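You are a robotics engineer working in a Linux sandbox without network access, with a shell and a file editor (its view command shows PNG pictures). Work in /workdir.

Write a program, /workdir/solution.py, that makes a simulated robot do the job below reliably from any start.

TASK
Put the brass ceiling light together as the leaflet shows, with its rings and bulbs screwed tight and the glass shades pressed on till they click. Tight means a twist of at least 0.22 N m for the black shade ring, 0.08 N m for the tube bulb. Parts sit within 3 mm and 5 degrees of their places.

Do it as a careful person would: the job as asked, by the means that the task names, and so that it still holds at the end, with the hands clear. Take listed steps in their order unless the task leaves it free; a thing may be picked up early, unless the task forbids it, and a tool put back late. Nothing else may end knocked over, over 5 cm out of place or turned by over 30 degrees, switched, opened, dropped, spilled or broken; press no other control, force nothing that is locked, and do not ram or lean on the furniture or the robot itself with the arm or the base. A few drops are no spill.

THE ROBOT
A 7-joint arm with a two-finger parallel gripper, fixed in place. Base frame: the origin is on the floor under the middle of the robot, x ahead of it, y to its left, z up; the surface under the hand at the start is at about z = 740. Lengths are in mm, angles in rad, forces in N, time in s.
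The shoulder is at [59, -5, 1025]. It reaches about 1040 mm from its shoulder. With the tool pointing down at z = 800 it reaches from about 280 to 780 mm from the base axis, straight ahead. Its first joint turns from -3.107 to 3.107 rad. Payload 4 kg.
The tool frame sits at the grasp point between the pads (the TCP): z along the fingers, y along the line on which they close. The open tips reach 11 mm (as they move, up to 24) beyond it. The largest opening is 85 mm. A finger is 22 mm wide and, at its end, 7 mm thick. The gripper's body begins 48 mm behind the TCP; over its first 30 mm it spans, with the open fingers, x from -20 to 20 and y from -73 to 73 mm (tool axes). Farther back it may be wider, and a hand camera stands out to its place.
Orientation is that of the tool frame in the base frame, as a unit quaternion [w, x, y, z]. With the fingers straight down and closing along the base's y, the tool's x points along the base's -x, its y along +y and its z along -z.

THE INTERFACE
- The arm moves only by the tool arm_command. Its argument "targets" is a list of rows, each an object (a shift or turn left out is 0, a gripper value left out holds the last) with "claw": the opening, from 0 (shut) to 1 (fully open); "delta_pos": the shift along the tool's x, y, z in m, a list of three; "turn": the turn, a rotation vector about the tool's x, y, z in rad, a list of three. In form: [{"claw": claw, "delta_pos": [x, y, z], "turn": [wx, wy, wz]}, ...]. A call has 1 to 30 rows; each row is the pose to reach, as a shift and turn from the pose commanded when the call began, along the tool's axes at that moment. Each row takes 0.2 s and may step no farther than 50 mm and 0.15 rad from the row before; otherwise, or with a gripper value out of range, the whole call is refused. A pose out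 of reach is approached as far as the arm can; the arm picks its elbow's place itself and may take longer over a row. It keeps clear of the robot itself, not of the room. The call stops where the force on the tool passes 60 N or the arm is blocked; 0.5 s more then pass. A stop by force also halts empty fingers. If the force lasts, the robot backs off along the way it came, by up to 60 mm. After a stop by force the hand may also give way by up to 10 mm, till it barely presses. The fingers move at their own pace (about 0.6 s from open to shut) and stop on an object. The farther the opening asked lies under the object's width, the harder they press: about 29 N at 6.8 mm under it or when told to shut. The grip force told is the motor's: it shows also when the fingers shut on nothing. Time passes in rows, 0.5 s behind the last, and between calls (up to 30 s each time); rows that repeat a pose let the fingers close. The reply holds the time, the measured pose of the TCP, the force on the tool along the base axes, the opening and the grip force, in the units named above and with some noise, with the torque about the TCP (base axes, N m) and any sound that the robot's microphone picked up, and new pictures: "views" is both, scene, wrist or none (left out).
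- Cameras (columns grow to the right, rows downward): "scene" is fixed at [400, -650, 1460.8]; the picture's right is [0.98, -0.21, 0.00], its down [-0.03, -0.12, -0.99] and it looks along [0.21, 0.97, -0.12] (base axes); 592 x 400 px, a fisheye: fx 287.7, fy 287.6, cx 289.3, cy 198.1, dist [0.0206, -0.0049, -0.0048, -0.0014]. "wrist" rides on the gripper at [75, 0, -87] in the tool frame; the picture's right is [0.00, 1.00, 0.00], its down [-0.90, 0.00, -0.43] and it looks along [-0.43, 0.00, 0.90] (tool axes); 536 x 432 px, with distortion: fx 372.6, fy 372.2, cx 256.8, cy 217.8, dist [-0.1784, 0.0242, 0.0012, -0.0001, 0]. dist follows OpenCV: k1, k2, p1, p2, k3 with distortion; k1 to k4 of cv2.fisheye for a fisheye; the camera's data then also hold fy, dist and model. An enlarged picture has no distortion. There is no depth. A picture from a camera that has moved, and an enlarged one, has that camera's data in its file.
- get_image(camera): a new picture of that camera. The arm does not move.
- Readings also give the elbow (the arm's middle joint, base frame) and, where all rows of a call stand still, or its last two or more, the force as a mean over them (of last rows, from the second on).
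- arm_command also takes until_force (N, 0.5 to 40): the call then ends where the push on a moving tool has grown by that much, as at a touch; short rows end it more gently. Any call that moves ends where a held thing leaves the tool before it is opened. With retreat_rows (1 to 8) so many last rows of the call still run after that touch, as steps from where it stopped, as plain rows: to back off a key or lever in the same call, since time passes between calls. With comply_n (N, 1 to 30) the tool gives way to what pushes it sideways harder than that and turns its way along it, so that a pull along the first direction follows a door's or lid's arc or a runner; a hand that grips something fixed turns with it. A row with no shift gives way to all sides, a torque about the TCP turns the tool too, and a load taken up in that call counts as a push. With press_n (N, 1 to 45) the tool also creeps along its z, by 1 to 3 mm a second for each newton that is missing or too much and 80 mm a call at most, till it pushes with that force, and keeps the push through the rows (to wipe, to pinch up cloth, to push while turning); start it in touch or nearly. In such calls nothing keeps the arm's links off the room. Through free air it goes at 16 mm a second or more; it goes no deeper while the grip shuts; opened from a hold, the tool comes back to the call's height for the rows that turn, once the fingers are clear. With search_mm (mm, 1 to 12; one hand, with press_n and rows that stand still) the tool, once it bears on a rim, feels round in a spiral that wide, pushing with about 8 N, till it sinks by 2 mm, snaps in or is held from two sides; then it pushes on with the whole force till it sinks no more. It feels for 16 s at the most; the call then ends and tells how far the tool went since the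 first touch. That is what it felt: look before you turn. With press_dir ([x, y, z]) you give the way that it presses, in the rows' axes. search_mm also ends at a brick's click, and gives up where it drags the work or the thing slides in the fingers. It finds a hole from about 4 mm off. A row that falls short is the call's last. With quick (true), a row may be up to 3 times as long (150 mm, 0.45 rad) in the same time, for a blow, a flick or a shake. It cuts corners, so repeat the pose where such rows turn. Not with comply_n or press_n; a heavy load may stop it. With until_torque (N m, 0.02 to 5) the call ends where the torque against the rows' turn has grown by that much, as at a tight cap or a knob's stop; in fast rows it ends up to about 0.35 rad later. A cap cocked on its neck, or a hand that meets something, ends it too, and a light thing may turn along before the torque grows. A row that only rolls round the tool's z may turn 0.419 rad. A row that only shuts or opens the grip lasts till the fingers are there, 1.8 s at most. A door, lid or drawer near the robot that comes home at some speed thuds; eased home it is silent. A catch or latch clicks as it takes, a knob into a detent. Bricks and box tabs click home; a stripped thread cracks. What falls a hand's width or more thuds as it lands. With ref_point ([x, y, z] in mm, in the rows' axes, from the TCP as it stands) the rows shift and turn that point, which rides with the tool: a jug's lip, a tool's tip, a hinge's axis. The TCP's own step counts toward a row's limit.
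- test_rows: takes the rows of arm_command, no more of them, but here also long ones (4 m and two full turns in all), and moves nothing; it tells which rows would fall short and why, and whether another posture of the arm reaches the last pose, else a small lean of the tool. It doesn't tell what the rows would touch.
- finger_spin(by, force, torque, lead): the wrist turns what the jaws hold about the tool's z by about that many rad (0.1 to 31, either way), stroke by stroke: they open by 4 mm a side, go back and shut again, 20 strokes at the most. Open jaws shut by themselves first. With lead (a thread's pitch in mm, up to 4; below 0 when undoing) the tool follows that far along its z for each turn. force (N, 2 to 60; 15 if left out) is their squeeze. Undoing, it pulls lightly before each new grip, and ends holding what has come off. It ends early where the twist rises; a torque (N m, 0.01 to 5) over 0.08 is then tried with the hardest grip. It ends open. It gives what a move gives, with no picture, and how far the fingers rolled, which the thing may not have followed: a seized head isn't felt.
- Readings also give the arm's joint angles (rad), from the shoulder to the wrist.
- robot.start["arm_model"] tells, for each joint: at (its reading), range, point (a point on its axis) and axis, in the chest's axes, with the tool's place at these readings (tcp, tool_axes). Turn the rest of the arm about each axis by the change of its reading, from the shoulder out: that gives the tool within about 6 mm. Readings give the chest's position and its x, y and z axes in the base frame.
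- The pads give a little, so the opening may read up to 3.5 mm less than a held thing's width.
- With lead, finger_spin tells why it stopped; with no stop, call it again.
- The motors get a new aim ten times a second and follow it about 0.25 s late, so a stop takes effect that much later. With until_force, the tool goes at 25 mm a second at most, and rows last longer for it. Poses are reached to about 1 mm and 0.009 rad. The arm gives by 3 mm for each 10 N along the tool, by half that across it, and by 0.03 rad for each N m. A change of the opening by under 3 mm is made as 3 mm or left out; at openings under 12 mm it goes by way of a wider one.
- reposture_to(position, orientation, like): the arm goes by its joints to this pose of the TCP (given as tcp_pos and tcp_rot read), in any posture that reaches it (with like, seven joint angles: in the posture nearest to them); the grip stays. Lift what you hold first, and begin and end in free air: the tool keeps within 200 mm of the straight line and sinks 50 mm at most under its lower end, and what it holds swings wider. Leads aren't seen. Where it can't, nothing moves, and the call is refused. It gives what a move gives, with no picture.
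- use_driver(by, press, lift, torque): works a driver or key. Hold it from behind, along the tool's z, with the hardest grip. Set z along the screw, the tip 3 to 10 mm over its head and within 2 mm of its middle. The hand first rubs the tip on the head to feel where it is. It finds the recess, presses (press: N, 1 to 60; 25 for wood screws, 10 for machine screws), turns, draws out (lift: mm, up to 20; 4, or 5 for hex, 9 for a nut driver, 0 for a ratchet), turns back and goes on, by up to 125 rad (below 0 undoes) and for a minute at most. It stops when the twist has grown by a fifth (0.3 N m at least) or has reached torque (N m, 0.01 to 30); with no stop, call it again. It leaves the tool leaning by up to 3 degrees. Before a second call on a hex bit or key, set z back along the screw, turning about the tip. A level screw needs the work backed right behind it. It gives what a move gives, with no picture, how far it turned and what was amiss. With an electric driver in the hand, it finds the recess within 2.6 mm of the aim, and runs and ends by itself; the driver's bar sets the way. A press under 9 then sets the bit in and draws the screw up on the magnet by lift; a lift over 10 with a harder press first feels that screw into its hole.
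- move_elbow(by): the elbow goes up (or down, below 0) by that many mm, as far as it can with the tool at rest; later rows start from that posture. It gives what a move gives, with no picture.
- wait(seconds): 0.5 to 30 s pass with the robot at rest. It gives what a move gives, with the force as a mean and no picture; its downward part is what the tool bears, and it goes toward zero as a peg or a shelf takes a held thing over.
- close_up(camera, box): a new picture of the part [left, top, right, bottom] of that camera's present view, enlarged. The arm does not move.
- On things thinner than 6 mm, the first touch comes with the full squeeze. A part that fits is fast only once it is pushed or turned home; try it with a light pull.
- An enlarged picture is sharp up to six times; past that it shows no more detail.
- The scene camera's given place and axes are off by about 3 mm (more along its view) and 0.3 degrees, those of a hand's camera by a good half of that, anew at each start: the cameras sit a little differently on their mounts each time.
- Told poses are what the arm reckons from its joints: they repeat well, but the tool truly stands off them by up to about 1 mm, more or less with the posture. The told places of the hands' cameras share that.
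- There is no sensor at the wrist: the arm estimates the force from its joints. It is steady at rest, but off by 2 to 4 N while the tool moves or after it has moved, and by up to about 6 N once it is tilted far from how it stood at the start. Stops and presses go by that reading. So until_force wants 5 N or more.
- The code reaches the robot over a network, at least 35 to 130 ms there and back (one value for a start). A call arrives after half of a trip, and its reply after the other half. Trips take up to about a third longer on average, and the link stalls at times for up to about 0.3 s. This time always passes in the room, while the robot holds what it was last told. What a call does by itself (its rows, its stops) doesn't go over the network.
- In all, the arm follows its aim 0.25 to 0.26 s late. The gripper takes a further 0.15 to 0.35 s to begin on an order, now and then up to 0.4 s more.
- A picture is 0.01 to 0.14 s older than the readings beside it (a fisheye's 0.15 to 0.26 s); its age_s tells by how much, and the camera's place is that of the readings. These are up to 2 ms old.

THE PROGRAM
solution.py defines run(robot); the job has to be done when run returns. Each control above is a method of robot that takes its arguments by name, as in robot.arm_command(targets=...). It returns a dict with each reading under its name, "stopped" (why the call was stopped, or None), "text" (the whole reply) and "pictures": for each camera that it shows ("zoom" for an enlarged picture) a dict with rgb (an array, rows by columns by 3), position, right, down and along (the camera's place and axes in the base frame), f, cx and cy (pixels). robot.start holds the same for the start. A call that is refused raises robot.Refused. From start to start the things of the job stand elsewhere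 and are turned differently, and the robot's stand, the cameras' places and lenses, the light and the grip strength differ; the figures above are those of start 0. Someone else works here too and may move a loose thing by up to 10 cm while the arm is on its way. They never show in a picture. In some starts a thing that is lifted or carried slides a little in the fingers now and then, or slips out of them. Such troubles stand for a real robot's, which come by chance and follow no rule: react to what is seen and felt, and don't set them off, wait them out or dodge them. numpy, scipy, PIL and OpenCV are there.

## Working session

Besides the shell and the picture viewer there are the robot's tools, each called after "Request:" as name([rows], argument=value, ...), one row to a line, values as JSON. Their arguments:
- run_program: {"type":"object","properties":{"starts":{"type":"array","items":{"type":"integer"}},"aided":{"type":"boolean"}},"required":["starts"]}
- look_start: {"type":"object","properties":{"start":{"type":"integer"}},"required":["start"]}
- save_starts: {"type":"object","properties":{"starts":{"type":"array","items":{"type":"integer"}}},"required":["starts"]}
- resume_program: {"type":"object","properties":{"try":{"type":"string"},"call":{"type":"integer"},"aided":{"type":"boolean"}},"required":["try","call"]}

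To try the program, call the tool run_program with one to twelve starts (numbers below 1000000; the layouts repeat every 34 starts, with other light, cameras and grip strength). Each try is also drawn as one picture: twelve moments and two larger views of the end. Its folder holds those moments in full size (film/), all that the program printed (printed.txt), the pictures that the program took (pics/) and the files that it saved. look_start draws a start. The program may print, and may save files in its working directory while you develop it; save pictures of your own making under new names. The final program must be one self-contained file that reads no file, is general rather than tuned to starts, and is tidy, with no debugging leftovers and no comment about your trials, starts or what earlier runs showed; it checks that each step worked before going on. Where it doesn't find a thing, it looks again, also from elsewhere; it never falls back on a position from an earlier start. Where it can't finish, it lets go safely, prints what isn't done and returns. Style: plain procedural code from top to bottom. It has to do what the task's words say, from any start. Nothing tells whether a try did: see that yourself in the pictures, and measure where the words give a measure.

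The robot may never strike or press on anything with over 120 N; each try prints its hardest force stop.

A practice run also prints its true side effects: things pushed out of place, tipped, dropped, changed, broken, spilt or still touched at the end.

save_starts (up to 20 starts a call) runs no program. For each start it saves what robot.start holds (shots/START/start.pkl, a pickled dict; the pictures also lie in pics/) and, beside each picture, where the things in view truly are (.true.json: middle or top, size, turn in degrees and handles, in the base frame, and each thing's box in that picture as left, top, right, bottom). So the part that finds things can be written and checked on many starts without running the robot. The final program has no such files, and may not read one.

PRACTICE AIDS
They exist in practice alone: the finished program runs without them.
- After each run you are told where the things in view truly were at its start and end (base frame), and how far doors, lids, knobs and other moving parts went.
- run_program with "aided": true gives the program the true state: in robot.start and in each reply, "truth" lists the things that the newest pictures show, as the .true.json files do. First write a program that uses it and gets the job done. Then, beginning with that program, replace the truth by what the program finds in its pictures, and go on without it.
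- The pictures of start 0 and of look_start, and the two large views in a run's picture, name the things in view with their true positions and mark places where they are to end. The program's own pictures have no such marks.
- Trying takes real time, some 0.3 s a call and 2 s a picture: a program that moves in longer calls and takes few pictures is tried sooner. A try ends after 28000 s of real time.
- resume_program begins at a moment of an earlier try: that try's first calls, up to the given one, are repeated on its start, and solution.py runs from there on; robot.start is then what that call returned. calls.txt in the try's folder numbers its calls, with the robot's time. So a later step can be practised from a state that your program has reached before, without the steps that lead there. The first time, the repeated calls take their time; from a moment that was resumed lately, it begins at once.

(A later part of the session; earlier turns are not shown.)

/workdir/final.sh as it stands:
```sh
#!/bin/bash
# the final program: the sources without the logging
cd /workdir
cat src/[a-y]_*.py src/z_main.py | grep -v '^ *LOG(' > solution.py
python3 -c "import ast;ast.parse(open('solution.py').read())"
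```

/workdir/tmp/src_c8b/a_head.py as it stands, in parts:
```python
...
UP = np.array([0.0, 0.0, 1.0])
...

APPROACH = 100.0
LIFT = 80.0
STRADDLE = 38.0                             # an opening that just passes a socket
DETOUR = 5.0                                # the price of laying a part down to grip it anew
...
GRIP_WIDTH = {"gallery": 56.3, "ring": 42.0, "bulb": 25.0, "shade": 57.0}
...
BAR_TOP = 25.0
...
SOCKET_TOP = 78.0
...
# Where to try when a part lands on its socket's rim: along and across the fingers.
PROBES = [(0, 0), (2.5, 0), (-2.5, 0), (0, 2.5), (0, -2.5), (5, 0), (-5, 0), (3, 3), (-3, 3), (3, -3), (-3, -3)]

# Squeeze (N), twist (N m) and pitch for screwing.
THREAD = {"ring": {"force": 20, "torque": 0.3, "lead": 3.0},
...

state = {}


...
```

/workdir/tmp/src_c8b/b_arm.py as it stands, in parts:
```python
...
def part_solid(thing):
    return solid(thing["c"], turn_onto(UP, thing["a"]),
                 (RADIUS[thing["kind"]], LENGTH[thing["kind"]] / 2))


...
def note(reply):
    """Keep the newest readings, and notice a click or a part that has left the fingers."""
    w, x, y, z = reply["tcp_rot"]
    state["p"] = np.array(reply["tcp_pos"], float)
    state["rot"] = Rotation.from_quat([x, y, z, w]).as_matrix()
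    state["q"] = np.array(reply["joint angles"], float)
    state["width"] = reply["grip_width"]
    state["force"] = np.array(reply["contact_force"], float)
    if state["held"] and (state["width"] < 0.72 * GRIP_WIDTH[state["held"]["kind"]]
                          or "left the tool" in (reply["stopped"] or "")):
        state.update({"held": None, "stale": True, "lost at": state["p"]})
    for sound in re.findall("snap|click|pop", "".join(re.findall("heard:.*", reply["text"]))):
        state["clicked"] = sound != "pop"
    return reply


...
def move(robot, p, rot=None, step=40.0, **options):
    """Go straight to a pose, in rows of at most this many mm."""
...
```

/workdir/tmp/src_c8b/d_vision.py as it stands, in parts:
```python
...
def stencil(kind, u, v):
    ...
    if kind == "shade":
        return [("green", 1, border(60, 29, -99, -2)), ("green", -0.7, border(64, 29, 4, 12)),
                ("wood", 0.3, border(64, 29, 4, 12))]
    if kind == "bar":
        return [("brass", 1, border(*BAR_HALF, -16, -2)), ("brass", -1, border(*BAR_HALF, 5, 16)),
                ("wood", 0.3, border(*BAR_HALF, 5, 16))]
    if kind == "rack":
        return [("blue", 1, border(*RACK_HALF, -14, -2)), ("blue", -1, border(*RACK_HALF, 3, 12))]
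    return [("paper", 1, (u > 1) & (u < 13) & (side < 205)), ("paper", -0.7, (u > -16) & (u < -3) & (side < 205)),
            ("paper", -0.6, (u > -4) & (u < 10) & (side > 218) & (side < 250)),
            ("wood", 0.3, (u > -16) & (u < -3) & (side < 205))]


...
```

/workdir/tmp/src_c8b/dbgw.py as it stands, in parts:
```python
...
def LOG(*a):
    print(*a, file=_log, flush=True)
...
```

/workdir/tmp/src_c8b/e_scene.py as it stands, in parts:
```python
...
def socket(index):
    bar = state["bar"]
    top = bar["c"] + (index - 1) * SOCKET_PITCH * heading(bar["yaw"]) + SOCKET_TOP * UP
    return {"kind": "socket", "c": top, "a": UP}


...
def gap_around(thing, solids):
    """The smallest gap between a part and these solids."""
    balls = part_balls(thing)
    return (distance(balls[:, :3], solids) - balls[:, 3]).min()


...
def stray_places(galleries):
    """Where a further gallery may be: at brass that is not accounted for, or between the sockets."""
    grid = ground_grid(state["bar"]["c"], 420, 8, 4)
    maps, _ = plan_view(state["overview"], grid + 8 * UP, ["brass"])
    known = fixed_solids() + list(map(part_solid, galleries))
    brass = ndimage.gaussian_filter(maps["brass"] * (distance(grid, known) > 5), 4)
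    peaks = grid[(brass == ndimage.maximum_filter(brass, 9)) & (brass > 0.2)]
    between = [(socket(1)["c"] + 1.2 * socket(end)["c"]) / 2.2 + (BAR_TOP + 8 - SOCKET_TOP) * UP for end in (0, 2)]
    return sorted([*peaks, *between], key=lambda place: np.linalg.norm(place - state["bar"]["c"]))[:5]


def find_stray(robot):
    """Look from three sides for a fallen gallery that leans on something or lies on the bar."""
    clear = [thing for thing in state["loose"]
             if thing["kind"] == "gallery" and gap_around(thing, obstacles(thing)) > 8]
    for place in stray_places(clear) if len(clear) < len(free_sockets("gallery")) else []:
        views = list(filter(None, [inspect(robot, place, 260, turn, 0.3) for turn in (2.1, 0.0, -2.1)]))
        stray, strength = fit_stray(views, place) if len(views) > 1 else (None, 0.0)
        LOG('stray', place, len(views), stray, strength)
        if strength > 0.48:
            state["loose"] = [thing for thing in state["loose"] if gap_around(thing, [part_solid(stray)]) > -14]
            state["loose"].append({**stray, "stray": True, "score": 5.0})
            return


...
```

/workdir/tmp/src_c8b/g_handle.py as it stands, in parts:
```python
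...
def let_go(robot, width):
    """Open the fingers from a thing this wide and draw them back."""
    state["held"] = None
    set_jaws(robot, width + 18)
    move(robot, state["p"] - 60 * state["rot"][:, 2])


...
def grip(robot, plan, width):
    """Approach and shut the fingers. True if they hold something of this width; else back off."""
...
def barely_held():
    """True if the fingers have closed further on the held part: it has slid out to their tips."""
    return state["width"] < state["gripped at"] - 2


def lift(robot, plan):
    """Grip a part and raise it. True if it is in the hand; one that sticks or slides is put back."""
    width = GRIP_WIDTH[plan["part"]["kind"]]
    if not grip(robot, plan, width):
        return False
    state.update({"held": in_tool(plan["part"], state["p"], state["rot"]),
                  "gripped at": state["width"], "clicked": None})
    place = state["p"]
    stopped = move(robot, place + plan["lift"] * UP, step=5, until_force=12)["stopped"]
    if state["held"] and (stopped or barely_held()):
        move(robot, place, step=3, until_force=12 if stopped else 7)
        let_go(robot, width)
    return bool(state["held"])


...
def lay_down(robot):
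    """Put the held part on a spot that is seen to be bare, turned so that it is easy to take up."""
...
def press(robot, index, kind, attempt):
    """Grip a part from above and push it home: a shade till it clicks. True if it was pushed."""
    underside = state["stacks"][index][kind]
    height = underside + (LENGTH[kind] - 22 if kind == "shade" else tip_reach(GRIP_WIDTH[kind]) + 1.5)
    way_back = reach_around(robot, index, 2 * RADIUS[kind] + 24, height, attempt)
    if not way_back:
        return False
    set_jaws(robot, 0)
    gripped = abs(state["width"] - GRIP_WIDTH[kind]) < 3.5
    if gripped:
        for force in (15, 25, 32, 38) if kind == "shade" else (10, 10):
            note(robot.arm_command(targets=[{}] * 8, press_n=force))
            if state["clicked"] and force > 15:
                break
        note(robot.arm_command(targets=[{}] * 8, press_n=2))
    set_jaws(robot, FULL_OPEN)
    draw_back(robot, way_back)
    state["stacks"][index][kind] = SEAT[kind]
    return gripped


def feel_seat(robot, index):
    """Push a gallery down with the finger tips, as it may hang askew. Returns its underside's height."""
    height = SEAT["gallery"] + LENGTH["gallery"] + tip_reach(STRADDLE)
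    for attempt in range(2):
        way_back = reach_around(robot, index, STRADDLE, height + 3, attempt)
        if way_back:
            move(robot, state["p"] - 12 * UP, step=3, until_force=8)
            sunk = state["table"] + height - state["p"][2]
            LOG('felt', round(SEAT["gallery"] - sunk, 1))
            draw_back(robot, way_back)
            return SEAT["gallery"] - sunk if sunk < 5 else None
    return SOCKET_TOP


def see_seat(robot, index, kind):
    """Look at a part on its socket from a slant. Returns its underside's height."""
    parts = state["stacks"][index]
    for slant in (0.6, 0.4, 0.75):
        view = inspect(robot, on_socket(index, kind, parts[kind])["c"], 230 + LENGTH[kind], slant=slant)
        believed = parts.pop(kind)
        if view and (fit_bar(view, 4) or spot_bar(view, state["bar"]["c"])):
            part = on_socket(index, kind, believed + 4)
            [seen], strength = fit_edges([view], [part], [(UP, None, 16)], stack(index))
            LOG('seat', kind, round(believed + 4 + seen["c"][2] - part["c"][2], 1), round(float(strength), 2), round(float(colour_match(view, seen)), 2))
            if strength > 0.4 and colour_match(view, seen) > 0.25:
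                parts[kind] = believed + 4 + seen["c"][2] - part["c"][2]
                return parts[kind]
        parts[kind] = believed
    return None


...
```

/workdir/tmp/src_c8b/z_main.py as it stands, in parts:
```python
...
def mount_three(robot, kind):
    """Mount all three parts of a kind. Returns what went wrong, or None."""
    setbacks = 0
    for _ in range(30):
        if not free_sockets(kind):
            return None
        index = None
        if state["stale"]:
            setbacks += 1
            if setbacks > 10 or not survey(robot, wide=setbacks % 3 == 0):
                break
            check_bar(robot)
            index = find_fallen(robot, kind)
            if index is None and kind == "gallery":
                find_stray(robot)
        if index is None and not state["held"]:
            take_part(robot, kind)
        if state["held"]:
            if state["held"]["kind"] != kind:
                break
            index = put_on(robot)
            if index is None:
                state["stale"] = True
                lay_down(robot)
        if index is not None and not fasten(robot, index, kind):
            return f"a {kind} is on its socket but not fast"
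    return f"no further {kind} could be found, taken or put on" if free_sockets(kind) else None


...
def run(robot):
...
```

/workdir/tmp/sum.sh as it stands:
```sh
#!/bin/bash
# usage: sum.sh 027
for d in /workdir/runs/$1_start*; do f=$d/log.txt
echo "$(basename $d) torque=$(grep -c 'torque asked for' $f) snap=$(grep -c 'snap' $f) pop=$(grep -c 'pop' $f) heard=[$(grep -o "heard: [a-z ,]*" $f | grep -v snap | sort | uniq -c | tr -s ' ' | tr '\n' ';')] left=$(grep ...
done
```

Request:
run_program(starts=[1020,1021,1022,1023,1024,1025,1026,1027,1028,1029,1030,1031])

```text
start 1020: the program ran to its end; ended at 1627 s after 490 calls; force stops 0; side effects: none; picture: runs/035_start1020/film.png
truly, at the start (base frame, mm): brass light bar middle [605.0, -97.0, 779.0], turned 57.0 degrees; brass shade gallery middle [524.0, -335.0, 747.0], turned -99.0 degrees; brass shade gallery middle [428.0, -126.0, 747.0], turned 96.0 degrees; brass shade gallery middle [584.0, 303.0, 747.0], turned 107.0 degrees; black shade ring middle [422.0, -16.0, 746.0], turned -119.0 degrees; tube bulb middle [502.0, 113.0, 752.0], turned -13.0 degrees; green glass shade middle [433.0, 220.0, 769.0], turned -131.0 degrees; black shade ring middle [396.0, 92.0, 746.0], turned -129.0 degrees; tube bulb middle [721.0, 117.0, 753.0], turned -52.0 degrees; green glass shade middle [379.0, -325.0, 769.0], turned -39.0 degrees; black shade ring middle [392.0, -207.0, 746.0], turned -127.0 degrees; tube bulb middle [783.0, 209.0, 752.0], turned 164.0 degrees; green glass shade middle [774.0, -364.0, 769.0], turned -45.0 degrees
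truly, at the end (base frame, mm): brass light bar middle [603.0, -97.0, 779.0], turned 57.0 degrees; brass shade gallery middle [603.0, -96.0, 787.0], turned -84.0 degrees; brass shade gallery middle [539.0, -192.0, 787.0], turned 115.0 degrees; brass shade gallery middle [666.0, -1.0, 787.0], turned 57.0 degrees; black shade ring middle [603.0, -97.0, 801.0], turned -174.0 degrees; tube bulb middle [603.0, -97.0, 841.0], turned 106.0 degrees; green glass shade middle [603.0, -97.0, 849.0], turned 124.0 degrees; black shade ring middle [666.0, -1.0, 801.0], turned -67.0 degrees; tube bulb middle [666.0, -1.0, 841.0], turned 30.0 degrees; green glass shade middle [666.0, -1.0, 849.0], turned 131.0 degrees; black shade ring middle [540.0, -192.0, 801.0], turned -75.0 degrees; tube bulb middle [540.0, -192.0, 841.0], turned 96.0 degrees; green glass shade middle [540.0, -192.0, 849.0], turned -115.0 degrees; ceiling light leaflet middle [901.0, -59.0, 873.0], turned -92.0 degrees; bulb rack middle [610.0, 165.0, 753.0], turned -90.0 degrees
The ceiling light is put together.

start 1021: the program ran to its end; ended at 1531 s after 455 calls; force stops 0; side effects: none; picture: runs/035_start1021/film.png
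truly, at the start (base frame, mm): brass light bar middle [563.0, 150.0, 779.0], turned -90.0 degrees; brass shade gallery middle [429.0, -85.0, 747.0], turned -136.0 degrees; brass shade gallery middle [436.0, 36.0, 747.0], turned 45.0 degrees; brass shade gallery middle [427.0, 413.0, 747.0], turned -107.0 degrees; black shade ring middle [420.0, 163.0, 746.0], turned -134.0 degrees; tube bulb middle [700.0, 164.0, 752.0], turned 113.0 degrees; green glass shade middle [602.0, 476.0, 769.0], turned -39.0 degrees; black shade ring middle [709.0, 42.0, 746.0], turned -59.0 degrees; tube bulb middle [463.0, 288.0, 752.0], turned -60.0 degrees; green glass shade middle [580.0, -178.0, 769.0], turned -14.0 degrees; black shade ring middle [686.0, -38.0, 746.0], turned -106.0 degrees; tube bulb middle [728.0, 359.0, 752.0], turned -116.0 degrees; green glass shade middle [775.0, -175.0, 769.0], turned -79.0 degrees
truly, at the end (base frame, mm): brass light bar middle [562.0, 150.0, 779.0], turned -90.0 degrees; brass shade gallery middle [561.0, 34.0, 787.0], turned -142.0 degrees; brass shade gallery middle [561.0, 265.0, 787.0], turned 104.0 degrees; brass shade gallery middle [561.0, 151.0, 787.0], turned -120.0 degrees; black shade ring middle [562.0, 150.0, 801.0], turned -130.0 degrees; tube bulb middle [562.0, 265.0, 841.0], turned 121.0 degrees; green glass shade middle [561.0, 35.0, 849.0], turned -99.0 degrees; black shade ring middle [562.0, 265.0, 801.0], turned -17.0 degrees; tube bulb middle [562.0, 150.0, 841.0], turned 167.0 degrees; green glass shade middle [562.0, 265.0, 849.0], turned -152.0 degrees; black shade ring middle [561.0, 35.0, 801.0], turned -108.0 degrees; tube bulb middle [561.0, 35.0, 841.0], turned -116.0 degrees; green glass shade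 middle [562.0, 150.0, 849.0], turned 170.0 degrees; bulb rack middle [588.0, 372.0, 753.0], turned -91.0 degrees; ceiling light leaflet middle [905.0, 132.0, 873.0], turned -86.0 degrees
The ceiling light is put together.

start 1022: the program ran to its end; ended at 1446 s after 414 calls; force stops 0; side effects: none; picture: runs/035_start1022/film.png
truly, at the start (base frame, mm): brass light bar middle [585.0, 70.0, 779.0], turned -90.0 degrees; brass shade gallery middle [405.0, -251.0, 747.0], turned -156.0 degrees; brass shade gallery middle [480.0, -153.0, 747.0], turned -135.0 degrees; brass shade gallery middle [493.0, 231.0, 747.0], turned 70.0 degrees; black shade ring middle [526.0, 412.0, 746.0], turned 15.0 degrees; tube bulb middle [392.0, 303.0, 752.0], turned 66.0 degrees; green glass shade middle [758.0, 372.0, 769.0], turned -17.0 degrees; black shade ring middle [485.0, 78.0, 746.0], turned -123.0 degrees; tube bulb middle [725.0, 209.0, 752.0], turned 171.0 degrees; green glass shade middle [705.0, -88.0, 769.0], turned 83.0 degrees; black shade ring middle [688.0, 74.0, 746.0], turned -80.0 degrees; tube bulb middle [404.0, 208.0, 752.0], turned 31.0 degrees; green glass shade middle [369.0, 64.0, 769.0], turned 21.0 degrees; bulb rack middle [610.0, 315.0, 753.0], turned -90.0 degrees
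truly, at the end (base frame, mm): brass light bar middle [584.0, 71.0, 779.0], turned -90.0 degrees; brass shade gallery middle [583.0, -43.0, 787.0], turned -114.0 degrees; brass shade gallery middle [583.0, 71.0, 787.0], turned -104.0 degrees; brass shade gallery middle [584.0, 186.0, 787.0], turned 66.0 degrees; black shade ring middle [584.0, 186.0, 801.0], turned -5.0 degrees; tube bulb middle [584.0, 71.0, 841.0], turned -127.0 degrees; green glass shade middle [584.0, 186.0, 849.0], turned -161.0 degrees; black shade ring middle [584.0, 71.0, 801.0], turned -118.0 degrees; tube bulb middle [584.0, 186.0, 841.0], turned 149.0 degrees; green glass shade middle [584.0, -44.0, 849.0], turned -107.0 degrees; black shade ring middle [584.0, -44.0, 801.0], turned -82.0 degrees; tube bulb middle [584.0, -44.0, 841.0], turned -104.0 degrees; green glass shade middle [584.0, 71.0, 849.0], turned 151.0 degrees; bulb rack middle [610.0, 315.0, 753.0], turned -90.0 degrees; ceiling light leaflet middle [899.0, 44.0, 873.0], turned -90.0 degrees
The ceiling light is put together.

start 1023: the program ran to its end; ended at 1452 s after 429 calls; force stops 0; side effects: none; picture: runs/035_start1023/film.png
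truly, at the start (base frame, mm): brass light bar middle [635.0, 70.0, 779.0], turned -90.0 degrees; brass shade gallery middle [481.0, -65.0, 747.0], turned -35.0 degrees; brass shade gallery middle [745.0, 35.0, 747.0], turned -127.0 degrees; brass shade gallery middle [486.0, 378.0, 747.0], turned 147.0 degrees; black shade ring middle [465.0, 113.0, 746.0], turned 33.0 degrees; tube bulb middle [543.0, 182.0, 752.0], turned 80.0 degrees; green glass shade middle [648.0, 423.0, 769.0], turned -68.0 degrees; black shade ring middle [471.0, 231.0, 746.0], turned 122.0 degrees; tube bulb middle [767.0, 153.0, 752.0], turned -129.0 degrees; green glass shade middle [760.0, -81.0, 769.0], turned 140.0 degrees; black shade ring middle [506.0, 39.0, 746.0], turned -139.0 degrees; tube bulb middle [740.0, 246.0, 752.0], turned -5.0 degrees; green glass shade middle [725.0, -227.0, 769.0], turned 94.0 degrees
truly, at the end (base frame, mm): brass light bar middle [635.0, 70.0, 779.0], turned -90.0 degrees; brass shade gallery middle [635.0, 184.0, 787.0], turned 29.0 degrees; brass shade gallery middle [636.0, -46.0, 787.0], turned 150.0 degrees; brass shade gallery middle [636.0, 70.0, 787.0], turned 175.0 degrees; black shade ring middle [636.0, -45.0, 801.0], turned -8.0 degrees; tube bulb middle [635.0, 70.0, 841.0], turned 126.0 degrees; green glass shade middle [635.0, 70.0, 849.0], turned 164.0 degrees; black shade ring middle [635.0, 70.0, 801.0], turned 105.0 degrees; tube bulb middle [636.0, -45.0, 841.0], turned -119.0 degrees; green glass shade middle [635.0, 185.0, 849.0], turned 141.0 degrees; black shade ring middle [635.0, 185.0, 801.0], turned -71.0 degrees; tube bulb middle [635.0, 185.0, 841.0], turned 146.0 degrees; green glass shade middle [636.0,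 -45.0, 849.0], turned -116.0 degrees; bulb rack middle [660.0, 315.0, 753.0], turned -90.0 degrees; ceiling light leaflet middle [958.0, 41.0, 873.0], turned -96.0 degrees
The ceiling light is put together.

start 1024: the program ran to its end; ended at 1450 s after 411 calls; force stops 0; side effects: none; picture: runs/035_start1024/film.png
truly, at the start (base frame, mm): brass light bar middle [419.0, 345.0, 779.0], turned -47.0 degrees; brass shade gallery middle [320.0, 116.0, 747.0], turned -65.0 degrees; brass shade gallery middle [491.0, 419.0, 747.0], turned 85.0 degrees; brass shade gallery middle [169.0, 365.0, 747.0], turned -174.0 degrees; black shade ring middle [191.0, 267.0, 746.0], turned 125.0 degrees; tube bulb middle [337.0, 311.0, 752.0], turned -72.0 degrees; green glass shade middle [277.0, 674.0, 769.0], turned -38.0 degrees; black shade ring middle [438.0, 122.0, 746.0], turned 179.0 degrees; tube bulb middle [272.0, 260.0, 752.0], turned 36.0 degrees; green glass shade middle [590.0, 91.0, 769.0], turned 17.0 degrees; black shade ring middle [391.0, 204.0, 746.0], turned 15.0 degrees; tube bulb middle [100.0, 461.0, 752.0], turned 152.0 degrees; green glass shade middle [681.0, 165.0, 769.0], turned -119.0 degrees; bulb rack middle [279.0, 513.0, 753.0], turned -45.0 degrees
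truly, at the end (base frame, mm): brass light bar middle [419.0, 345.0, 779.0], turned -47.0 degrees; brass shade gallery middle [499.0, 261.0, 787.0], turned -109.0 degrees; brass shade gallery middle [420.0, 345.0, 787.0], turned 82.0 degrees; brass shade gallery middle [341.0, 429.0, 787.0], turned 178.0 degrees; black shade ring middle [498.0, 261.0, 801.0], turned 116.0 degrees; tube bulb middle [341.0, 429.0, 841.0], turned -172.0 degrees; green glass shade middle [341.0, 429.0, 849.0], turned -170.0 degrees; black shade ring middle [341.0, 429.0, 801.0], turned -131.0 degrees; tube bulb middle [498.0, 261.0, 841.0], turned -97.0 degrees; green glass shade middle [419.0, 345.0, 849.0], turned -90.0 degrees; black shade ring middle [419.0, 345.0, 801.0], turned 37.0 degrees; tube bulb middle [419.0, 345.0, 841.0], turned -83.0 degrees; green glass shade middle [498.0, 261.0, 849.0], turned -135.0 degrees; ceiling light leaflet middle [628.0, 518.0, 873.0], turned -45.0 degrees; bulb rack middle [279.0, 513.0, 753.0], turned -45.0 degrees
The ceiling light is put together.

start 1025: the program ran to its end; ended at 1594 s after 479 calls; force stops 0; side effects: none; picture: runs/035_start1025/film.png
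truly, at the start (base frame, mm): brass light bar middle [635.0, -30.0, 779.0], turned -90.0 degrees; brass shade gallery middle [495.0, -178.0, 747.0], turned -180.0 degrees; brass shade gallery middle [474.0, 173.0, 747.0], turned 60.0 degrees; brass shade gallery middle [519.0, -88.0, 747.0], turned 147.0 degrees; black shade ring middle [514.0, 254.0, 746.0], turned 106.0 degrees; tube bulb middle [722.0, 63.0, 752.0], turned 101.0 degrees; green glass shade middle [647.0, 324.0, 769.0], turned 145.0 degrees; black shade ring middle [507.0, 63.0, 746.0], turned -94.0 degrees; tube bulb middle [822.0, 306.0, 752.0], turned 96.0 degrees; green glass shade middle [729.0, -153.0, 769.0], turned 32.0 degrees; black shade ring middle [833.0, -282.0, 746.0], turned -130.0 degrees; tube bulb middle [746.0, 267.0, 752.0], turned 77.0 degrees; green glass shade middle [528.0, -301.0, 769.0], turned 170.0 degrees; bulb rack middle [660.0, 215.0, 753.0], turned -90.0 degrees
truly, at the end (base frame, mm): brass light bar middle [636.0, -31.0, 779.0], turned -90.0 degrees; brass shade gallery middle [636.0, -145.0, 787.0], turned -139.0 degrees; brass shade gallery middle [636.0, 84.0, 787.0], turned 72.0 degrees; brass shade gallery middle [637.0, -31.0, 787.0], turned -174.0 degrees; black shade ring middle [636.0, -146.0, 801.0], turned 26.0 degrees; tube bulb middle [636.0, -31.0, 841.0], turned 126.0 degrees; green glass shade middle [636.0, -146.0, 849.0], turned -130.0 degrees; black shade ring middle [636.0, -31.0, 801.0], turned -127.0 degrees; tube bulb middle [636.0, -146.0, 841.0], turned -176.0 degrees; green glass shade middle [636.0, 84.0, 849.0], turned 154.0 degrees; black shade ring middle [636.0, 84.0, 801.0], turned -54.0 degrees; tube bulb middle [636.0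, 84.0, 841.0], turned 99.0 degrees; green glass shade middle [636.0, -31.0, 849.0], turned -153.0 degrees; ceiling light leaflet middle [904.0, 10.0, 873.0], turned -91.0 degrees; bulb rack middle [647.0, 200.0, 753.0], turned -90.0 degrees
The ceiling light is put together.

start 1026: the program ran to its end; ended at 1587 s after 490 calls; force stops 0; side effects: none; picture: runs/035_start1026/film.png
truly, at the start (base frame, mm): brass light bar middle [585.0, -30.0, 779.0], turned -90.0 degrees; brass shade gallery middle [454.0, -133.0, 747.0], turned 81.0 degrees; brass shade gallery middle [465.0, -35.0, 747.0], turned -91.0 degrees; brass shade gallery middle [452.0, 84.0, 747.0], turned 76.0 degrees; black shade ring middle [376.0, -76.0, 746.0], turned 141.0 degrees; tube bulb middle [490.0, 195.0, 752.0], turned -104.0 degrees; green glass shade middle [761.0, 300.0, 769.0], turned 74.0 degrees; black shade ring middle [436.0, -338.0, 746.0], turned -42.0 degrees; tube bulb middle [617.0, 355.0, 752.0], turned 86.0 degrees; green glass shade middle [647.0, -322.0, 769.0], turned 32.0 degrees; black shade ring middle [503.0, -243.0, 746.0], turned -4.0 degrees; tube bulb middle [406.0, 186.0, 752.0], turned -6.0 degrees; green glass shade middle [694.0, -174.0, 769.0], turned 153.0 degrees
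truly, at the end (base frame, mm): brass light bar middle [585.0, -32.0, 779.0], turned -90.0 degrees; brass shade gallery middle [584.0, -148.0, 787.0], turned 76.0 degrees; brass shade gallery middle [585.0, -32.0, 787.0], turned -56.0 degrees; brass shade gallery middle [586.0, 82.0, 787.0], turned 44.0 degrees; black shade ring middle [585.0, 83.0, 801.0], turned 129.0 degrees; tube bulb middle [585.0, 83.0, 841.0], turned 124.0 degrees; green glass shade middle [585.0, 83.0, 849.0], turned 98.0 degrees; black shade ring middle [584.0, -147.0, 801.0], turned -5.0 degrees; tube bulb middle [585.0, -32.0, 841.0], turned -133.0 degrees; green glass shade middle [585.0, -32.0, 849.0], turned -150.0 degrees; black shade ring middle [585.0, -32.0, 801.0], turned 36.0 degrees; tube bulb middle [584.0, -147.0, 841.0], turned -122.0 degrees; green glass shade middle [584.0, -147.0, 849.0], turned 176.0 degrees; bulb rack middle [630.0, 233.0, 753.0], turned -79.0 degrees; ceiling light leaflet middle [903.0, 11.0, 873.0], turned -99.0 degrees
The ceiling light is put together.

start 1027: the program ran to its end; ended at 1961 s after 647 calls; force stops 0; side effects: none; picture: runs/035_start1027/film.png
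truly, at the start (base frame, mm): brass light bar middle [506.0, 251.0, 779.0], turned -45.0 degrees; brass shade gallery middle [677.0, -2.0, 747.0], turned -99.0 degrees; brass shade gallery middle [186.0, 336.0, 747.0], turned -112.0 degrees; brass shade gallery middle [407.0, 617.0, 747.0], turned -14.0 degrees; black shade ring middle [486.0, 448.0, 746.0], turned 38.0 degrees; tube bulb middle [423.0, 153.0, 752.0], turned 103.0 degrees; green glass shade middle [344.0, 280.0, 769.0], turned 23.0 degrees; black shade ring middle [675.0, 233.0, 746.0], turned -85.0 degrees; tube bulb middle [582.0, 340.0, 752.0], turned -76.0 degrees; green glass shade middle [471.0, -18.0, 769.0], turned -106.0 degrees; black shade ring middle [529.0, 75.0, 746.0], turned 6.0 degrees; tube bulb middle [362.0, 376.0, 752.0], turned 27.0 degrees; green glass shade middle [762.0, 96.0, 769.0], turned -65.0 degrees; bulb rack middle [350.0, 442.0, 753.0], turned -45.0 degrees
truly, at the end (base frame, mm): brass light bar middle [505.0, 251.0, 779.0], turned -45.0 degrees; brass shade gallery middle [505.0, 251.0, 787.0], turned -42.0 degrees; brass shade gallery middle [423.0, 332.0, 787.0], turned -154.0 degrees; brass shade gallery middle [586.0, 169.0, 787.0], turned -85.0 degrees; black shade ring middle [424.0, 332.0, 801.0], turned 22.0 degrees; tube bulb middle [587.0, 169.0, 841.0], turned -109.0 degrees; green glass shade middle [424.0, 332.0, 849.0], turned -154.0 degrees; black shade ring middle [587.0, 169.0, 801.0], turned -105.0 degrees; tube bulb middle [505.0, 251.0, 841.0], turned -75.0 degrees; green glass shade middle [505.0, 251.0, 849.0], turned -105.0 degrees; black shade ring middle [505.0, 251.0, 801.0], turned 37.0 degrees; tube bulb middle [424.0, 332.0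, 841.0], turned -111.0 degrees; green glass shade middle [587.0, 169.0, 849.0], turned -102.0 degrees; ceiling light leaflet middle [711.0, 441.0, 873.0], turned -48.0 degrees; bulb rack middle [335.0, 458.0, 753.0], turned -45.0 degrees
The ceiling light is put together.

start 1028: the program ran to its end; ended at 1418 s after 417 calls; force stops 0; side effects: none; picture: runs/035_start1028/film.png
truly, at the start (base frame, mm): brass light bar middle [585.0, -30.0, 779.0], turned -90.0 degrees; brass shade gallery middle [689.0, -100.0, 747.0], turned 44.0 degrees; brass shade gallery middle [469.0, 68.0, 747.0], turned 159.0 degrees; brass shade gallery middle [584.0, 337.0, 747.0], turned 133.0 degrees; black shade ring middle [378.0, -53.0, 746.0], turned -165.0 degrees; tube bulb middle [420.0, 258.0, 752.0], turned -126.0 degrees; green glass shade middle [684.0, 127.0, 769.0], turned -126.0 degrees; black shade ring middle [505.0, -326.0, 746.0], turned -30.0 degrees; tube bulb middle [726.0, 226.0, 752.0], turned 36.0 degrees; green glass shade middle [378.0, -180.0, 769.0], turned -45.0 degrees; black shade ring middle [589.0, -342.0, 746.0], turned -29.0 degrees; tube bulb middle [459.0, -55.0, 752.0], turned -73.0 degrees; green glass shade middle [729.0, -322.0, 769.0], turned -124.0 degrees; bulb rack middle [610.0, 215.0, 753.0], turned -90.0 degrees
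truly, at the end (base frame, mm): brass light bar middle [586.0, -30.0, 779.0], turned -90.0 degrees; brass shade gallery middle [587.0, -145.0, 787.0], turned 33.0 degrees; brass shade gallery middle [587.0, -30.0, 787.0], turned -164.0 degrees; brass shade gallery middle [588.0, 85.0, 787.0], turned 91.0 degrees; black shade ring middle [587.0, 85.0, 801.0], turned -84.0 degrees; tube bulb middle [586.0, -145.0, 841.0], turned -114.0 degrees; green glass shade middle [586.0, -145.0, 849.0], turned -162.0 degrees; black shade ring middle [586.0, -30.0, 801.0], turned 24.0 degrees; tube bulb middle [587.0, 85.0, 841.0], turned 126.0 degrees; green glass shade middle [587.0, 85.0, 849.0], turned 111.0 degrees; black shade ring middle [586.0, -145.0, 801.0], turned -12.0 degrees; tube bulb middle [586.0, -30.0, 841.0], turned -125.0 degrees; green glass shade middle [586.0, -30.0, 849.0], turned -150.0 degrees; bulb rack middle [610.0, 215.0, 753.0], turned -90.0 degrees; ceiling light leaflet middle [873.0, 64.0, 873.0], turned -93.0 degrees
The ceiling light is put together.

start 1029: the program ran to its end; ended at 1751 s after 556 calls; force stops 0; side effects: none; picture: runs/035_start1029/film.png
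truly, at the start (base frame, mm): brass light bar middle [638.0, -90.0, 779.0], turned -95.0 degrees; brass shade gallery middle [732.0, -368.0, 747.0], turned 27.0 degrees; brass shade gallery middle [433.0, -263.0, 747.0], turned 66.0 degrees; brass shade gallery middle [528.0, 277.0, 747.0], turned 93.0 degrees; black shade ring middle [354.0, -119.0, 746.0], turned 171.0 degrees; tube bulb middle [579.0, 211.0, 752.0], turned 78.0 degrees; green glass shade middle [366.0, 188.0, 769.0], turned -120.0 degrees; black shade ring middle [513.0, -134.0, 746.0], turned 42.0 degrees; tube bulb middle [415.0, -61.0, 752.0], turned 78.0 degrees; green glass shade middle [426.0, -400.0, 769.0], turned 152.0 degrees; black shade ring middle [480.0, -58.0, 746.0], turned 112.0 degrees; tube bulb middle [718.0, 198.0, 752.0], turned 102.0 degrees; green glass shade middle [559.0, -336.0, 769.0], turned -109.0 degrees; bulb rack middle [560.0, 165.0, 753.0], turned -90.0 degrees
truly, at the end (base frame, mm): brass light bar middle [638.0, -90.0, 779.0], turned -95.0 degrees; brass shade gallery middle [627.0, -205.0, 787.0], turned 64.0 degrees; brass shade gallery middle [649.0, 24.0, 787.0], turned 96.0 degrees; brass shade gallery middle [638.0, -89.0, 787.0], turned 96.0 degrees; black shade ring middle [627.0, -204.0, 801.0], turned 133.0 degrees; tube bulb middle [627.0, -204.0, 841.0], turned -140.0 degrees; green glass shade middle [627.0, -204.0, 849.0], turned -154.0 degrees; black shade ring middle [638.0, -90.0, 801.0], turned 69.0 degrees; tube bulb middle [638.0, -90.0, 841.0], turned -143.0 degrees; green glass shade middle [649.0, 25.0, 849.0], turned 141.0 degrees; black shade ring middle [649.0, 25.0, 801.0], turned 171.0 degrees; tube bulb middle [649.0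, 25.0, 841.0], turned 117.0 degrees; green glass shade middle [638.0, -90.0, 849.0], turned -167.0 degrees; ceiling light leaflet middle [852.0, -80.0, 873.0], turned -86.0 degrees; bulb rack middle [560.0, 134.0, 753.0], turned -90.0 degrees
The ceiling light is put together.

start 1030: the program ran to its end; ended at 2047 s after 670 calls; force stops 0; side effects: none; picture: runs/035_start1030/film.png
truly, at the start (base frame, mm): brass light bar middle [553.0, -55.0, 779.0], turned -101.0 degrees; brass shade gallery middle [563.0, -279.0, 747.0], turned 106.0 degrees; brass shade gallery middle [694.0, -218.0, 747.0], turned -141.0 degrees; brass shade gallery middle [412.0, 156.0, 747.0], turned 15.0 degrees; black shade ring middle [695.0, 33.0, 746.0], turned 14.0 degrees; tube bulb middle [405.0, -85.0, 752.0], turned 46.0 degrees; green glass shade middle [462.0, 246.0, 769.0], turned 85.0 degrees; black shade ring middle [681.0, -43.0, 746.0], turned 53.0 degrees; tube bulb middle [403.0, 21.0, 752.0], turned 57.0 degrees; green glass shade middle [374.0, -249.0, 769.0], turned -55.0 degrees; black shade ring middle [383.0, -163.0, 746.0], turned 2.0 degrees; tube bulb middle [558.0, 259.0, 752.0], turned 103.0 degrees; green glass shade middle [495.0, -388.0, 769.0], turned 94.0 degrees; bulb rack middle [610.0, 165.0, 753.0], turned -90.0 degrees
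truly, at the end (base frame, mm): brass light bar middle [554.0, -56.0, 779.0], turned -101.0 degrees; brass shade gallery middle [533.0, -170.0, 787.0], turned 130.0 degrees; brass shade gallery middle [555.0, -56.0, 787.0], turned -126.0 degrees; brass shade gallery middle [576.0, 57.0, 787.0], turned -9.0 degrees; black shade ring middle [554.0, -56.0, 801.0], turned -42.0 degrees; tube bulb middle [576.0, 57.0, 841.0], turned 178.0 degrees; green glass shade middle [576.0, 57.0, 849.0], turned 161.0 degrees; black shade ring middle [576.0, 57.0, 801.0], turned 107.0 degrees; tube bulb middle [533.0, -169.0, 841.0], turned -105.0 degrees; green glass shade middle [533.0, -169.0, 849.0], turned 142.0 degrees; black shade ring middle [533.0, -169.0, 801.0], turned 48.0 degrees; tube bulb middle [554.0, -56.0, 841.0], turned 105.0 degrees; green glass shade middle [554.0, -56.0, 849.0], turned 170.0 degrees; bulb rack middle [610.0, 165.0, 753.0], turned -90.0 degrees; ceiling light leaflet middle [884.0, -111.0, 873.0], turned -96.0 degrees
The ceiling light is put together.

start 1031: the program ran to its end; ended at 1729 s after 543 calls; force stops 0; side effects: none; picture: runs/035_start1031/film.png
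truly, at the start (base frame, mm): brass light bar middle [529.0, 103.0, 779.0], turned -88.0 degrees; brass shade gallery middle [565.0, -149.0, 747.0], turned 88.0 degrees; brass shade gallery middle [359.0, -79.0, 747.0], turned -151.0 degrees; brass shade gallery middle [360.0, 28.0, 747.0], turned -105.0 degrees; black shade ring middle [441.0, -35.0, 746.0], turned -12.0 degrees; tube bulb middle [432.0, 92.0, 752.0], turned -101.0 degrees; green glass shade middle [471.0, 412.0, 769.0], turned 76.0 degrees; black shade ring middle [629.0, 129.0, 746.0], turned -22.0 degrees; tube bulb middle [652.0, 437.0, 752.0], turned -169.0 degrees; green glass shade middle [710.0, -205.0, 769.0], turned 147.0 degrees; black shade ring middle [424.0, 205.0, 746.0], turned -142.0 degrees; tube bulb middle [612.0, -14.0, 752.0], turned -78.0 degrees; green glass shade middle [411.0, -196.0, 769.0], turned 45.0 degrees; bulb rack middle [560.0, 315.0, 753.0], turned -90.0 degrees
truly, at the end (base frame, mm): brass light bar middle [529.0, 105.0, 779.0], turned -88.0 degrees; brass shade gallery middle [525.0, 221.0, 787.0], turned -84.0 degrees; brass shade gallery middle [529.0, 106.0, 787.0], turned -91.0 degrees; brass shade gallery middle [533.0, -9.0, 787.0], turned -140.0 degrees; black shade ring middle [532.0, -10.0, 801.0], turned -53.0 degrees; tube bulb middle [529.0, 105.0, 841.0], turned -107.0 degrees; green glass shade middle [532.0, -10.0, 849.0], turned -104.0 degrees; black shade ring middle [525.0, 220.0, 801.0], turned -41.0 degrees; tube bulb middle [525.0, 220.0, 841.0], turned 152.0 degrees; green glass shade middle [529.0, 105.0, 849.0], turned 148.0 degrees; black shade ring middle [529.0, 105.0, 801.0], turned -178.0 degrees; tube bulb middle [532.0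, -10.0, 841.0], turned -105.0 degrees; green glass shade middle [525.0, 220.0, 849.0], turned -163.0 degrees; bulb rack middle [560.0, 315.0, 753.0], turned -90.0 degrees; ceiling light leaflet middle [809.0, 90.0, 873.0], turned -90.0 degrees
The ceiling light is put together.
```

```bash
cd /workdir; tmp/sum.sh 035 | cut -c1-150; grep -h "^felt" runs/035_start*/log.txt | awk '{print int($2+0.5)}' | sort -n | uniq -c | awk '{printf "%s:%s  ", $2, $1}'
```

```text
035_start1020 torque=6 snap=3 pop=0 heard=[] left=0 refused=0 surveys=1 takeoff=3 laydown=0 probes=0 cpu 63.30156895
035_start1021 torque=6 snap=3 pop=0 heard=[] left=0 refused=1 surveys=1 takeoff=2 laydown=0 probes=0 cpu 62.653612728
035_start1022 torque=6 snap=3 pop=0 heard=[] left=0 refused=0 surveys=1 takeoff=1 laydown=0 probes=0 cpu 58.662502576
035_start1023 torque=6 snap=3 pop=0 heard=[] left=0 refused=0 surveys=1 takeoff=1 laydown=0 probes=4 cpu 59.663189401
035_start1024 torque=6 snap=3 pop=0 heard=[] left=0 refused=1 surveys=1 takeoff=1 laydown=0 probes=0 cpu 62.579511860000004
035_start1025 torque=6 snap=3 pop=0 heard=[] left=0 refused=0 surveys=1 takeoff=2 laydown=0 probes=1 cpu 64.291270863
035_start1026 torque=6 snap=3 pop=0 heard=[] left=0 refused=1 surveys=2 takeoff=2 laydown=0 probes=1 cpu 82.93720846999999
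035_start1027 torque=6 snap=3 pop=0 heard=[] left=1 refused=0 surveys=4 takeoff=3 laydown=2 probes=0 cpu 119.202177422
035_start1028 torque=6 snap=3 pop=0 heard=[] left=0 refused=0 surveys=1 takeoff=1 laydown=0 probes=1 cpu 59.028538754
035_start1029 torque=6 snap=3 pop=0 heard=[] left=0 refused=2 surveys=3 takeoff=2 laydown=1 probes=3 cpu 100.471215566
035_start1030 torque=6 snap=3 pop=0 heard=[] left=1 refused=1 surveys=4 takeoff=4 laydown=1 probes=4 cpu 131.07946843599998
035_start1031 torque=6 snap=3 pop=0 heard=[] left=1 refused=0 surveys=3 takeoff=2 laydown=1 probes=0 cpu 114.168857349
30:1  38:2  39:18  40:16  
```

View /workdir/runs/035_start1030/film.png

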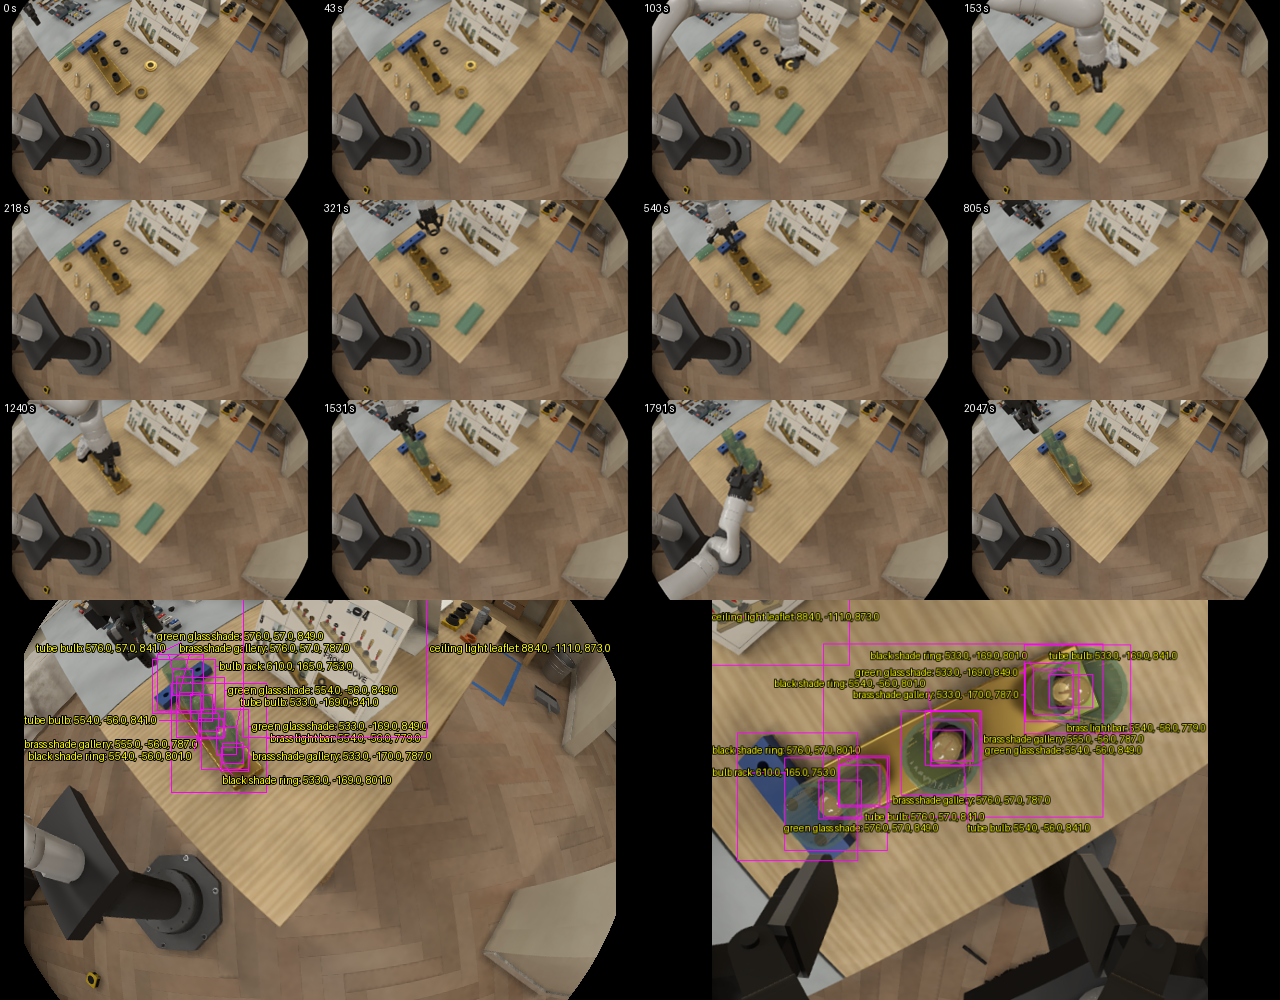

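```bash
cd /workdir && python3 - <<'EOF'
def sub(path, old, new):
    s=open(path).read(); assert s.count(old)==1,(path,old,s.count(old)); open(path,'w').write(s.replace(old,new))
sub('src/a_head.py','''PROBES = [(0, 0), (2.5, 0), (-2.5, 0), (0, 2.5), (0, -2.5), (5, 0), (-5, 0), (3, 3), (-3, 3), (3, -3), (-3, -3)]
''','''PROBES = [(0, 0), (2.5, 0), (-2.5, 0), (0, 2.5), (0, -2.5), (5, 0), (-5, 0),
          (3, 3), (-3, 3), (3, -3), (-3, -3)]
''')
sub('src/a_head.py','''APPROACH = 100.0
LIFT = 80.0
''','''APPROACH = 100.0                            # the straight run up to a grasp
LIFT = 80.0                                 # the straight rise after it
''')
sub('src/a_head.py','''state = {}
''','''# The newest readings and all that has been found out about the table; run() fills it afresh.
state = {}
''')
sub('src/d_vision.py','''    return [("paper", 1, (u > 1) & (u < 13) & (side < 205)), ("paper", -0.7, (u > -16) & (u < -3) & (side < 205)),
            ("paper", -0.6, (u > -4) & (u < 10) & (side > 218) & (side < 250)),
            ("wood", 0.3, (u > -16) & (u < -3) & (side < 205))]
''','''    before = (u > -16) & (u < -3) & (side < 205)     # the leaflet is known by its foot
    return [("paper", 1, (u > 1) & (u < 13) & (side < 205)), ("paper", -0.7, before),
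            ("paper", -0.6, (u > -4) & (u < 10) & (side > 218) & (side < 250)), ("wood", 0.3, before)]
''')
sub('src/e_scene.py','''    between = [(socket(1)["c"] + 1.2 * socket(end)["c"]) / 2.2 + (BAR_TOP + 8 - SOCKET_TOP) * UP for end in (0, 2)]
''','''    between = [(socket(1)["c"] + 1.2 * socket(end)["c"]) / 2.2 + (BAR_TOP + 8 - SOCKET_TOP) * UP
               for end in (0, 2)]
''')
sub('src/e_scene.py','''            state["loose"] = [thing for thing in state["loose"] if gap_around(thing, [part_solid(stray)]) > -14]
            state["loose"].append({**stray, "stray": True, "score": 5.0})
''','''            others = [thing for thing in state["loose"] if gap_around(thing, [part_solid(stray)]) > -14]
            state["loose"] = others + [{**stray, "stray": True, "score": 5.0}]
''')
sub('src/b_arm.py','''        state.update({"held": None, "stale": True, "lost at": state["p"]})
''','''        print(f"A {state['held']['kind']} has slipped out of the fingers.")
        state.update({"held": None, "stale": True, "lost at": state["p"]})
''')
sub('src/g_handle.py','''    if state["held"] and (stopped or barely_held()):
''','''    if state["held"] and (stopped or barely_held()):
        print(f"A {plan['part']['kind']} {'is caught' if stopped else 'slides in the fingers'}; putting it back.")
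''')
sub('src/g_handle.py','''        print(f"A {plan['part']['kind']} {'is caught' if stopped else 'slides in the fingers'}; putting it back.")
''','''        print(f"A {kind} {'is caught' if stopped else 'slides in the fingers'}; putting it back.")
''')
sub('src/g_handle.py','''    width = GRIP_WIDTH[plan["part"]["kind"]]
    if not grip(robot, plan, width):
''','''    kind = plan["part"]["kind"]
    if not grip(robot, plan, GRIP_WIDTH[kind]):
''')
sub('src/g_handle.py','''        move(robot, place, step=3, until_force=12 if stopped else 7)
        let_go(robot, width)
''','''        move(robot, place, step=3, until_force=12 if stopped else 7)
        let_go(robot, GRIP_WIDTH[kind])
''')
sub('src/g_handle.py','''    """Push a gallery down with the finger tips, as it may hang askew. Returns its underside's height."""
''','''    """Push a gallery down with the finger tips, as it may hang askew, and feel how high it then is."""
''')
sub('src/g_handle.py','''    """Look at a part on its socket from a slant. Returns its underside's height."""
''','''    """Look at a part on its socket from a slant, and see how high it is."""
''')
sub('src/g_handle.py','''    """Grip a part from above and push it home: a shade till it clicks. True if it was pushed."""
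''','''    """Grip a part from above and push it home: a shade till it clicks. True if it was there to grip."""
''')
sub('src/z_main.py','''    if state["held"]:
        lay_down(robot)
    if trouble:
''','''    if state["held"]:
        with contextlib.suppress(robot.Refused):
            lay_down(robot)
    if trouble:
''')
EOF
./final.sh; awk 'length>110{print NR": "length}' solution.py; grep -n -i -E "LOG|debug|truth|open\(|start [0-9]|trial run|earlier run|TODO" solution.py | grep -v -E "logs|np\.log" ; grep -n "#" solution.py | grep -v -- "# ----" | cut -c1-150; sed -n '/^# -* the job/,$p' solution.py | tail -25
```

```text
1152:    wood = cv2.morphologyEx((maps["wood"] > 0.5).astype(np.uint8), cv2.MORPH_CLOSE, np.ones((8, 8)))
17:DOWN_TOOL = np.diag([1.0, -1.0, -1.0])      # fingers down, camera on the +x side
19:CAMERA = np.array([75.0, 0.0, -87.0])       # in the tool frame
20:SIGHT = np.array([-0.259, 0.0, 0.966])      # a line of sight from it that passes the fingers
21:MAST_SIDE = 1.55                            # the first joint's limit towards the robot's own mast
23:APPROACH = 100.0                            # the straight run up to a grasp
24:LIFT = 80.0                                 # the straight rise after it
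25:STRADDLE = 38.0                             # an opening that just passes a socket
26:DETOUR = 5.0                                # the price of laying a part down to grip it anew
27:TIGHT_PRICE = 6.5                           # a grasp that costs more has little room
33:# Radius and length of the parts, and the opening that the jaws read on them.
38:# The light bar: heights are counted from the table.
44:# The bulb rack, and how far it may be slid from where it stood.
49:# A part's underside when it is home, when it is only put on, when it has found its way in (well,
50:# and well enough where no better place is felt), and when it passes over its socket.
56:# Where to try when a part lands on its socket's rim: along and across the fingers.
60:# Squeeze (N), twist (N m) and pitch for screwing.
64:# The newest readings and all that has been found out about the table; run() fills it afresh.
537:    before = (u > -16) & (u < -3) & (side < 205)     # the leaflet is known by its foot
542:# For each kind: the height to look at, the size of a cell, the stencil's reach, and the span
543:# (in half turns) and number of its headings.
579:# Each shape as cylinders (from, to, radius) and further circles (at, radius) along its axis,
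580:# counted from its centre; those of a socket and of a hole in the rack are counted from the top.
587:# The weights of the colour channels in an edge, and the steps to try for each of so many freedoms.
860:    axes = (UP, -UP) if thing["kind"] == "gallery" else (thing["a"],)     # a fallen one may lie on its head
889:                guesses = [(RACK_TOP, axis, guesses[0][2])]     # it lies on the rack or on the bar
1268:            early = 40 if attempt or barely_held() else 10     # it may hang lower than it was gripped
1340:        if state["held"] and (entered or state["force"][2] < hanging - 5.5):    # or caught by the thread
1499:            if state["clicked"] is None and take_off(robot, index):     # False: it clicked, but popped out
        if trouble:
            return trouble
    return None


def run(robot):
    state.clear()
    state.update(table=740.0, camera=np.zeros(6), wood=None, bar=None, furniture={}, overview=[],
                 loose=[], stacks=[{}, {}, {}], held=None, stale=False, clicked=None,
                 shunned=[], failed=[])
    state["rack shift"] = np.zeros(3)
    note(robot.start)
    read_arm_model(robot.start)
    try:
        trouble = assemble(robot)
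    except robot.Refused as refusal:
        trouble = f"the robot refused a move ({refusal})"
    if state["held"]:
        with contextlib.suppress(robot.Refused):
            lay_down(robot)
    if trouble:
        missing = [f"{len(free_sockets(kind))} x {kind}" for kind in ORDER if free_sockets(kind)]
        print(f"Not done: {trouble}. Still to mount: {', '.join(missing) or 'nothing'}.")
    else:
        print("The ceiling light is put together.")
```

```bash
cd /workdir && cp -r src tmp/src_c8c && cp solution.py tmp/solution_final1.py && md5sum solution.py
```

```text
9a4cef6f4c02dbd5bd93fb4ef245755e  solution.py
```

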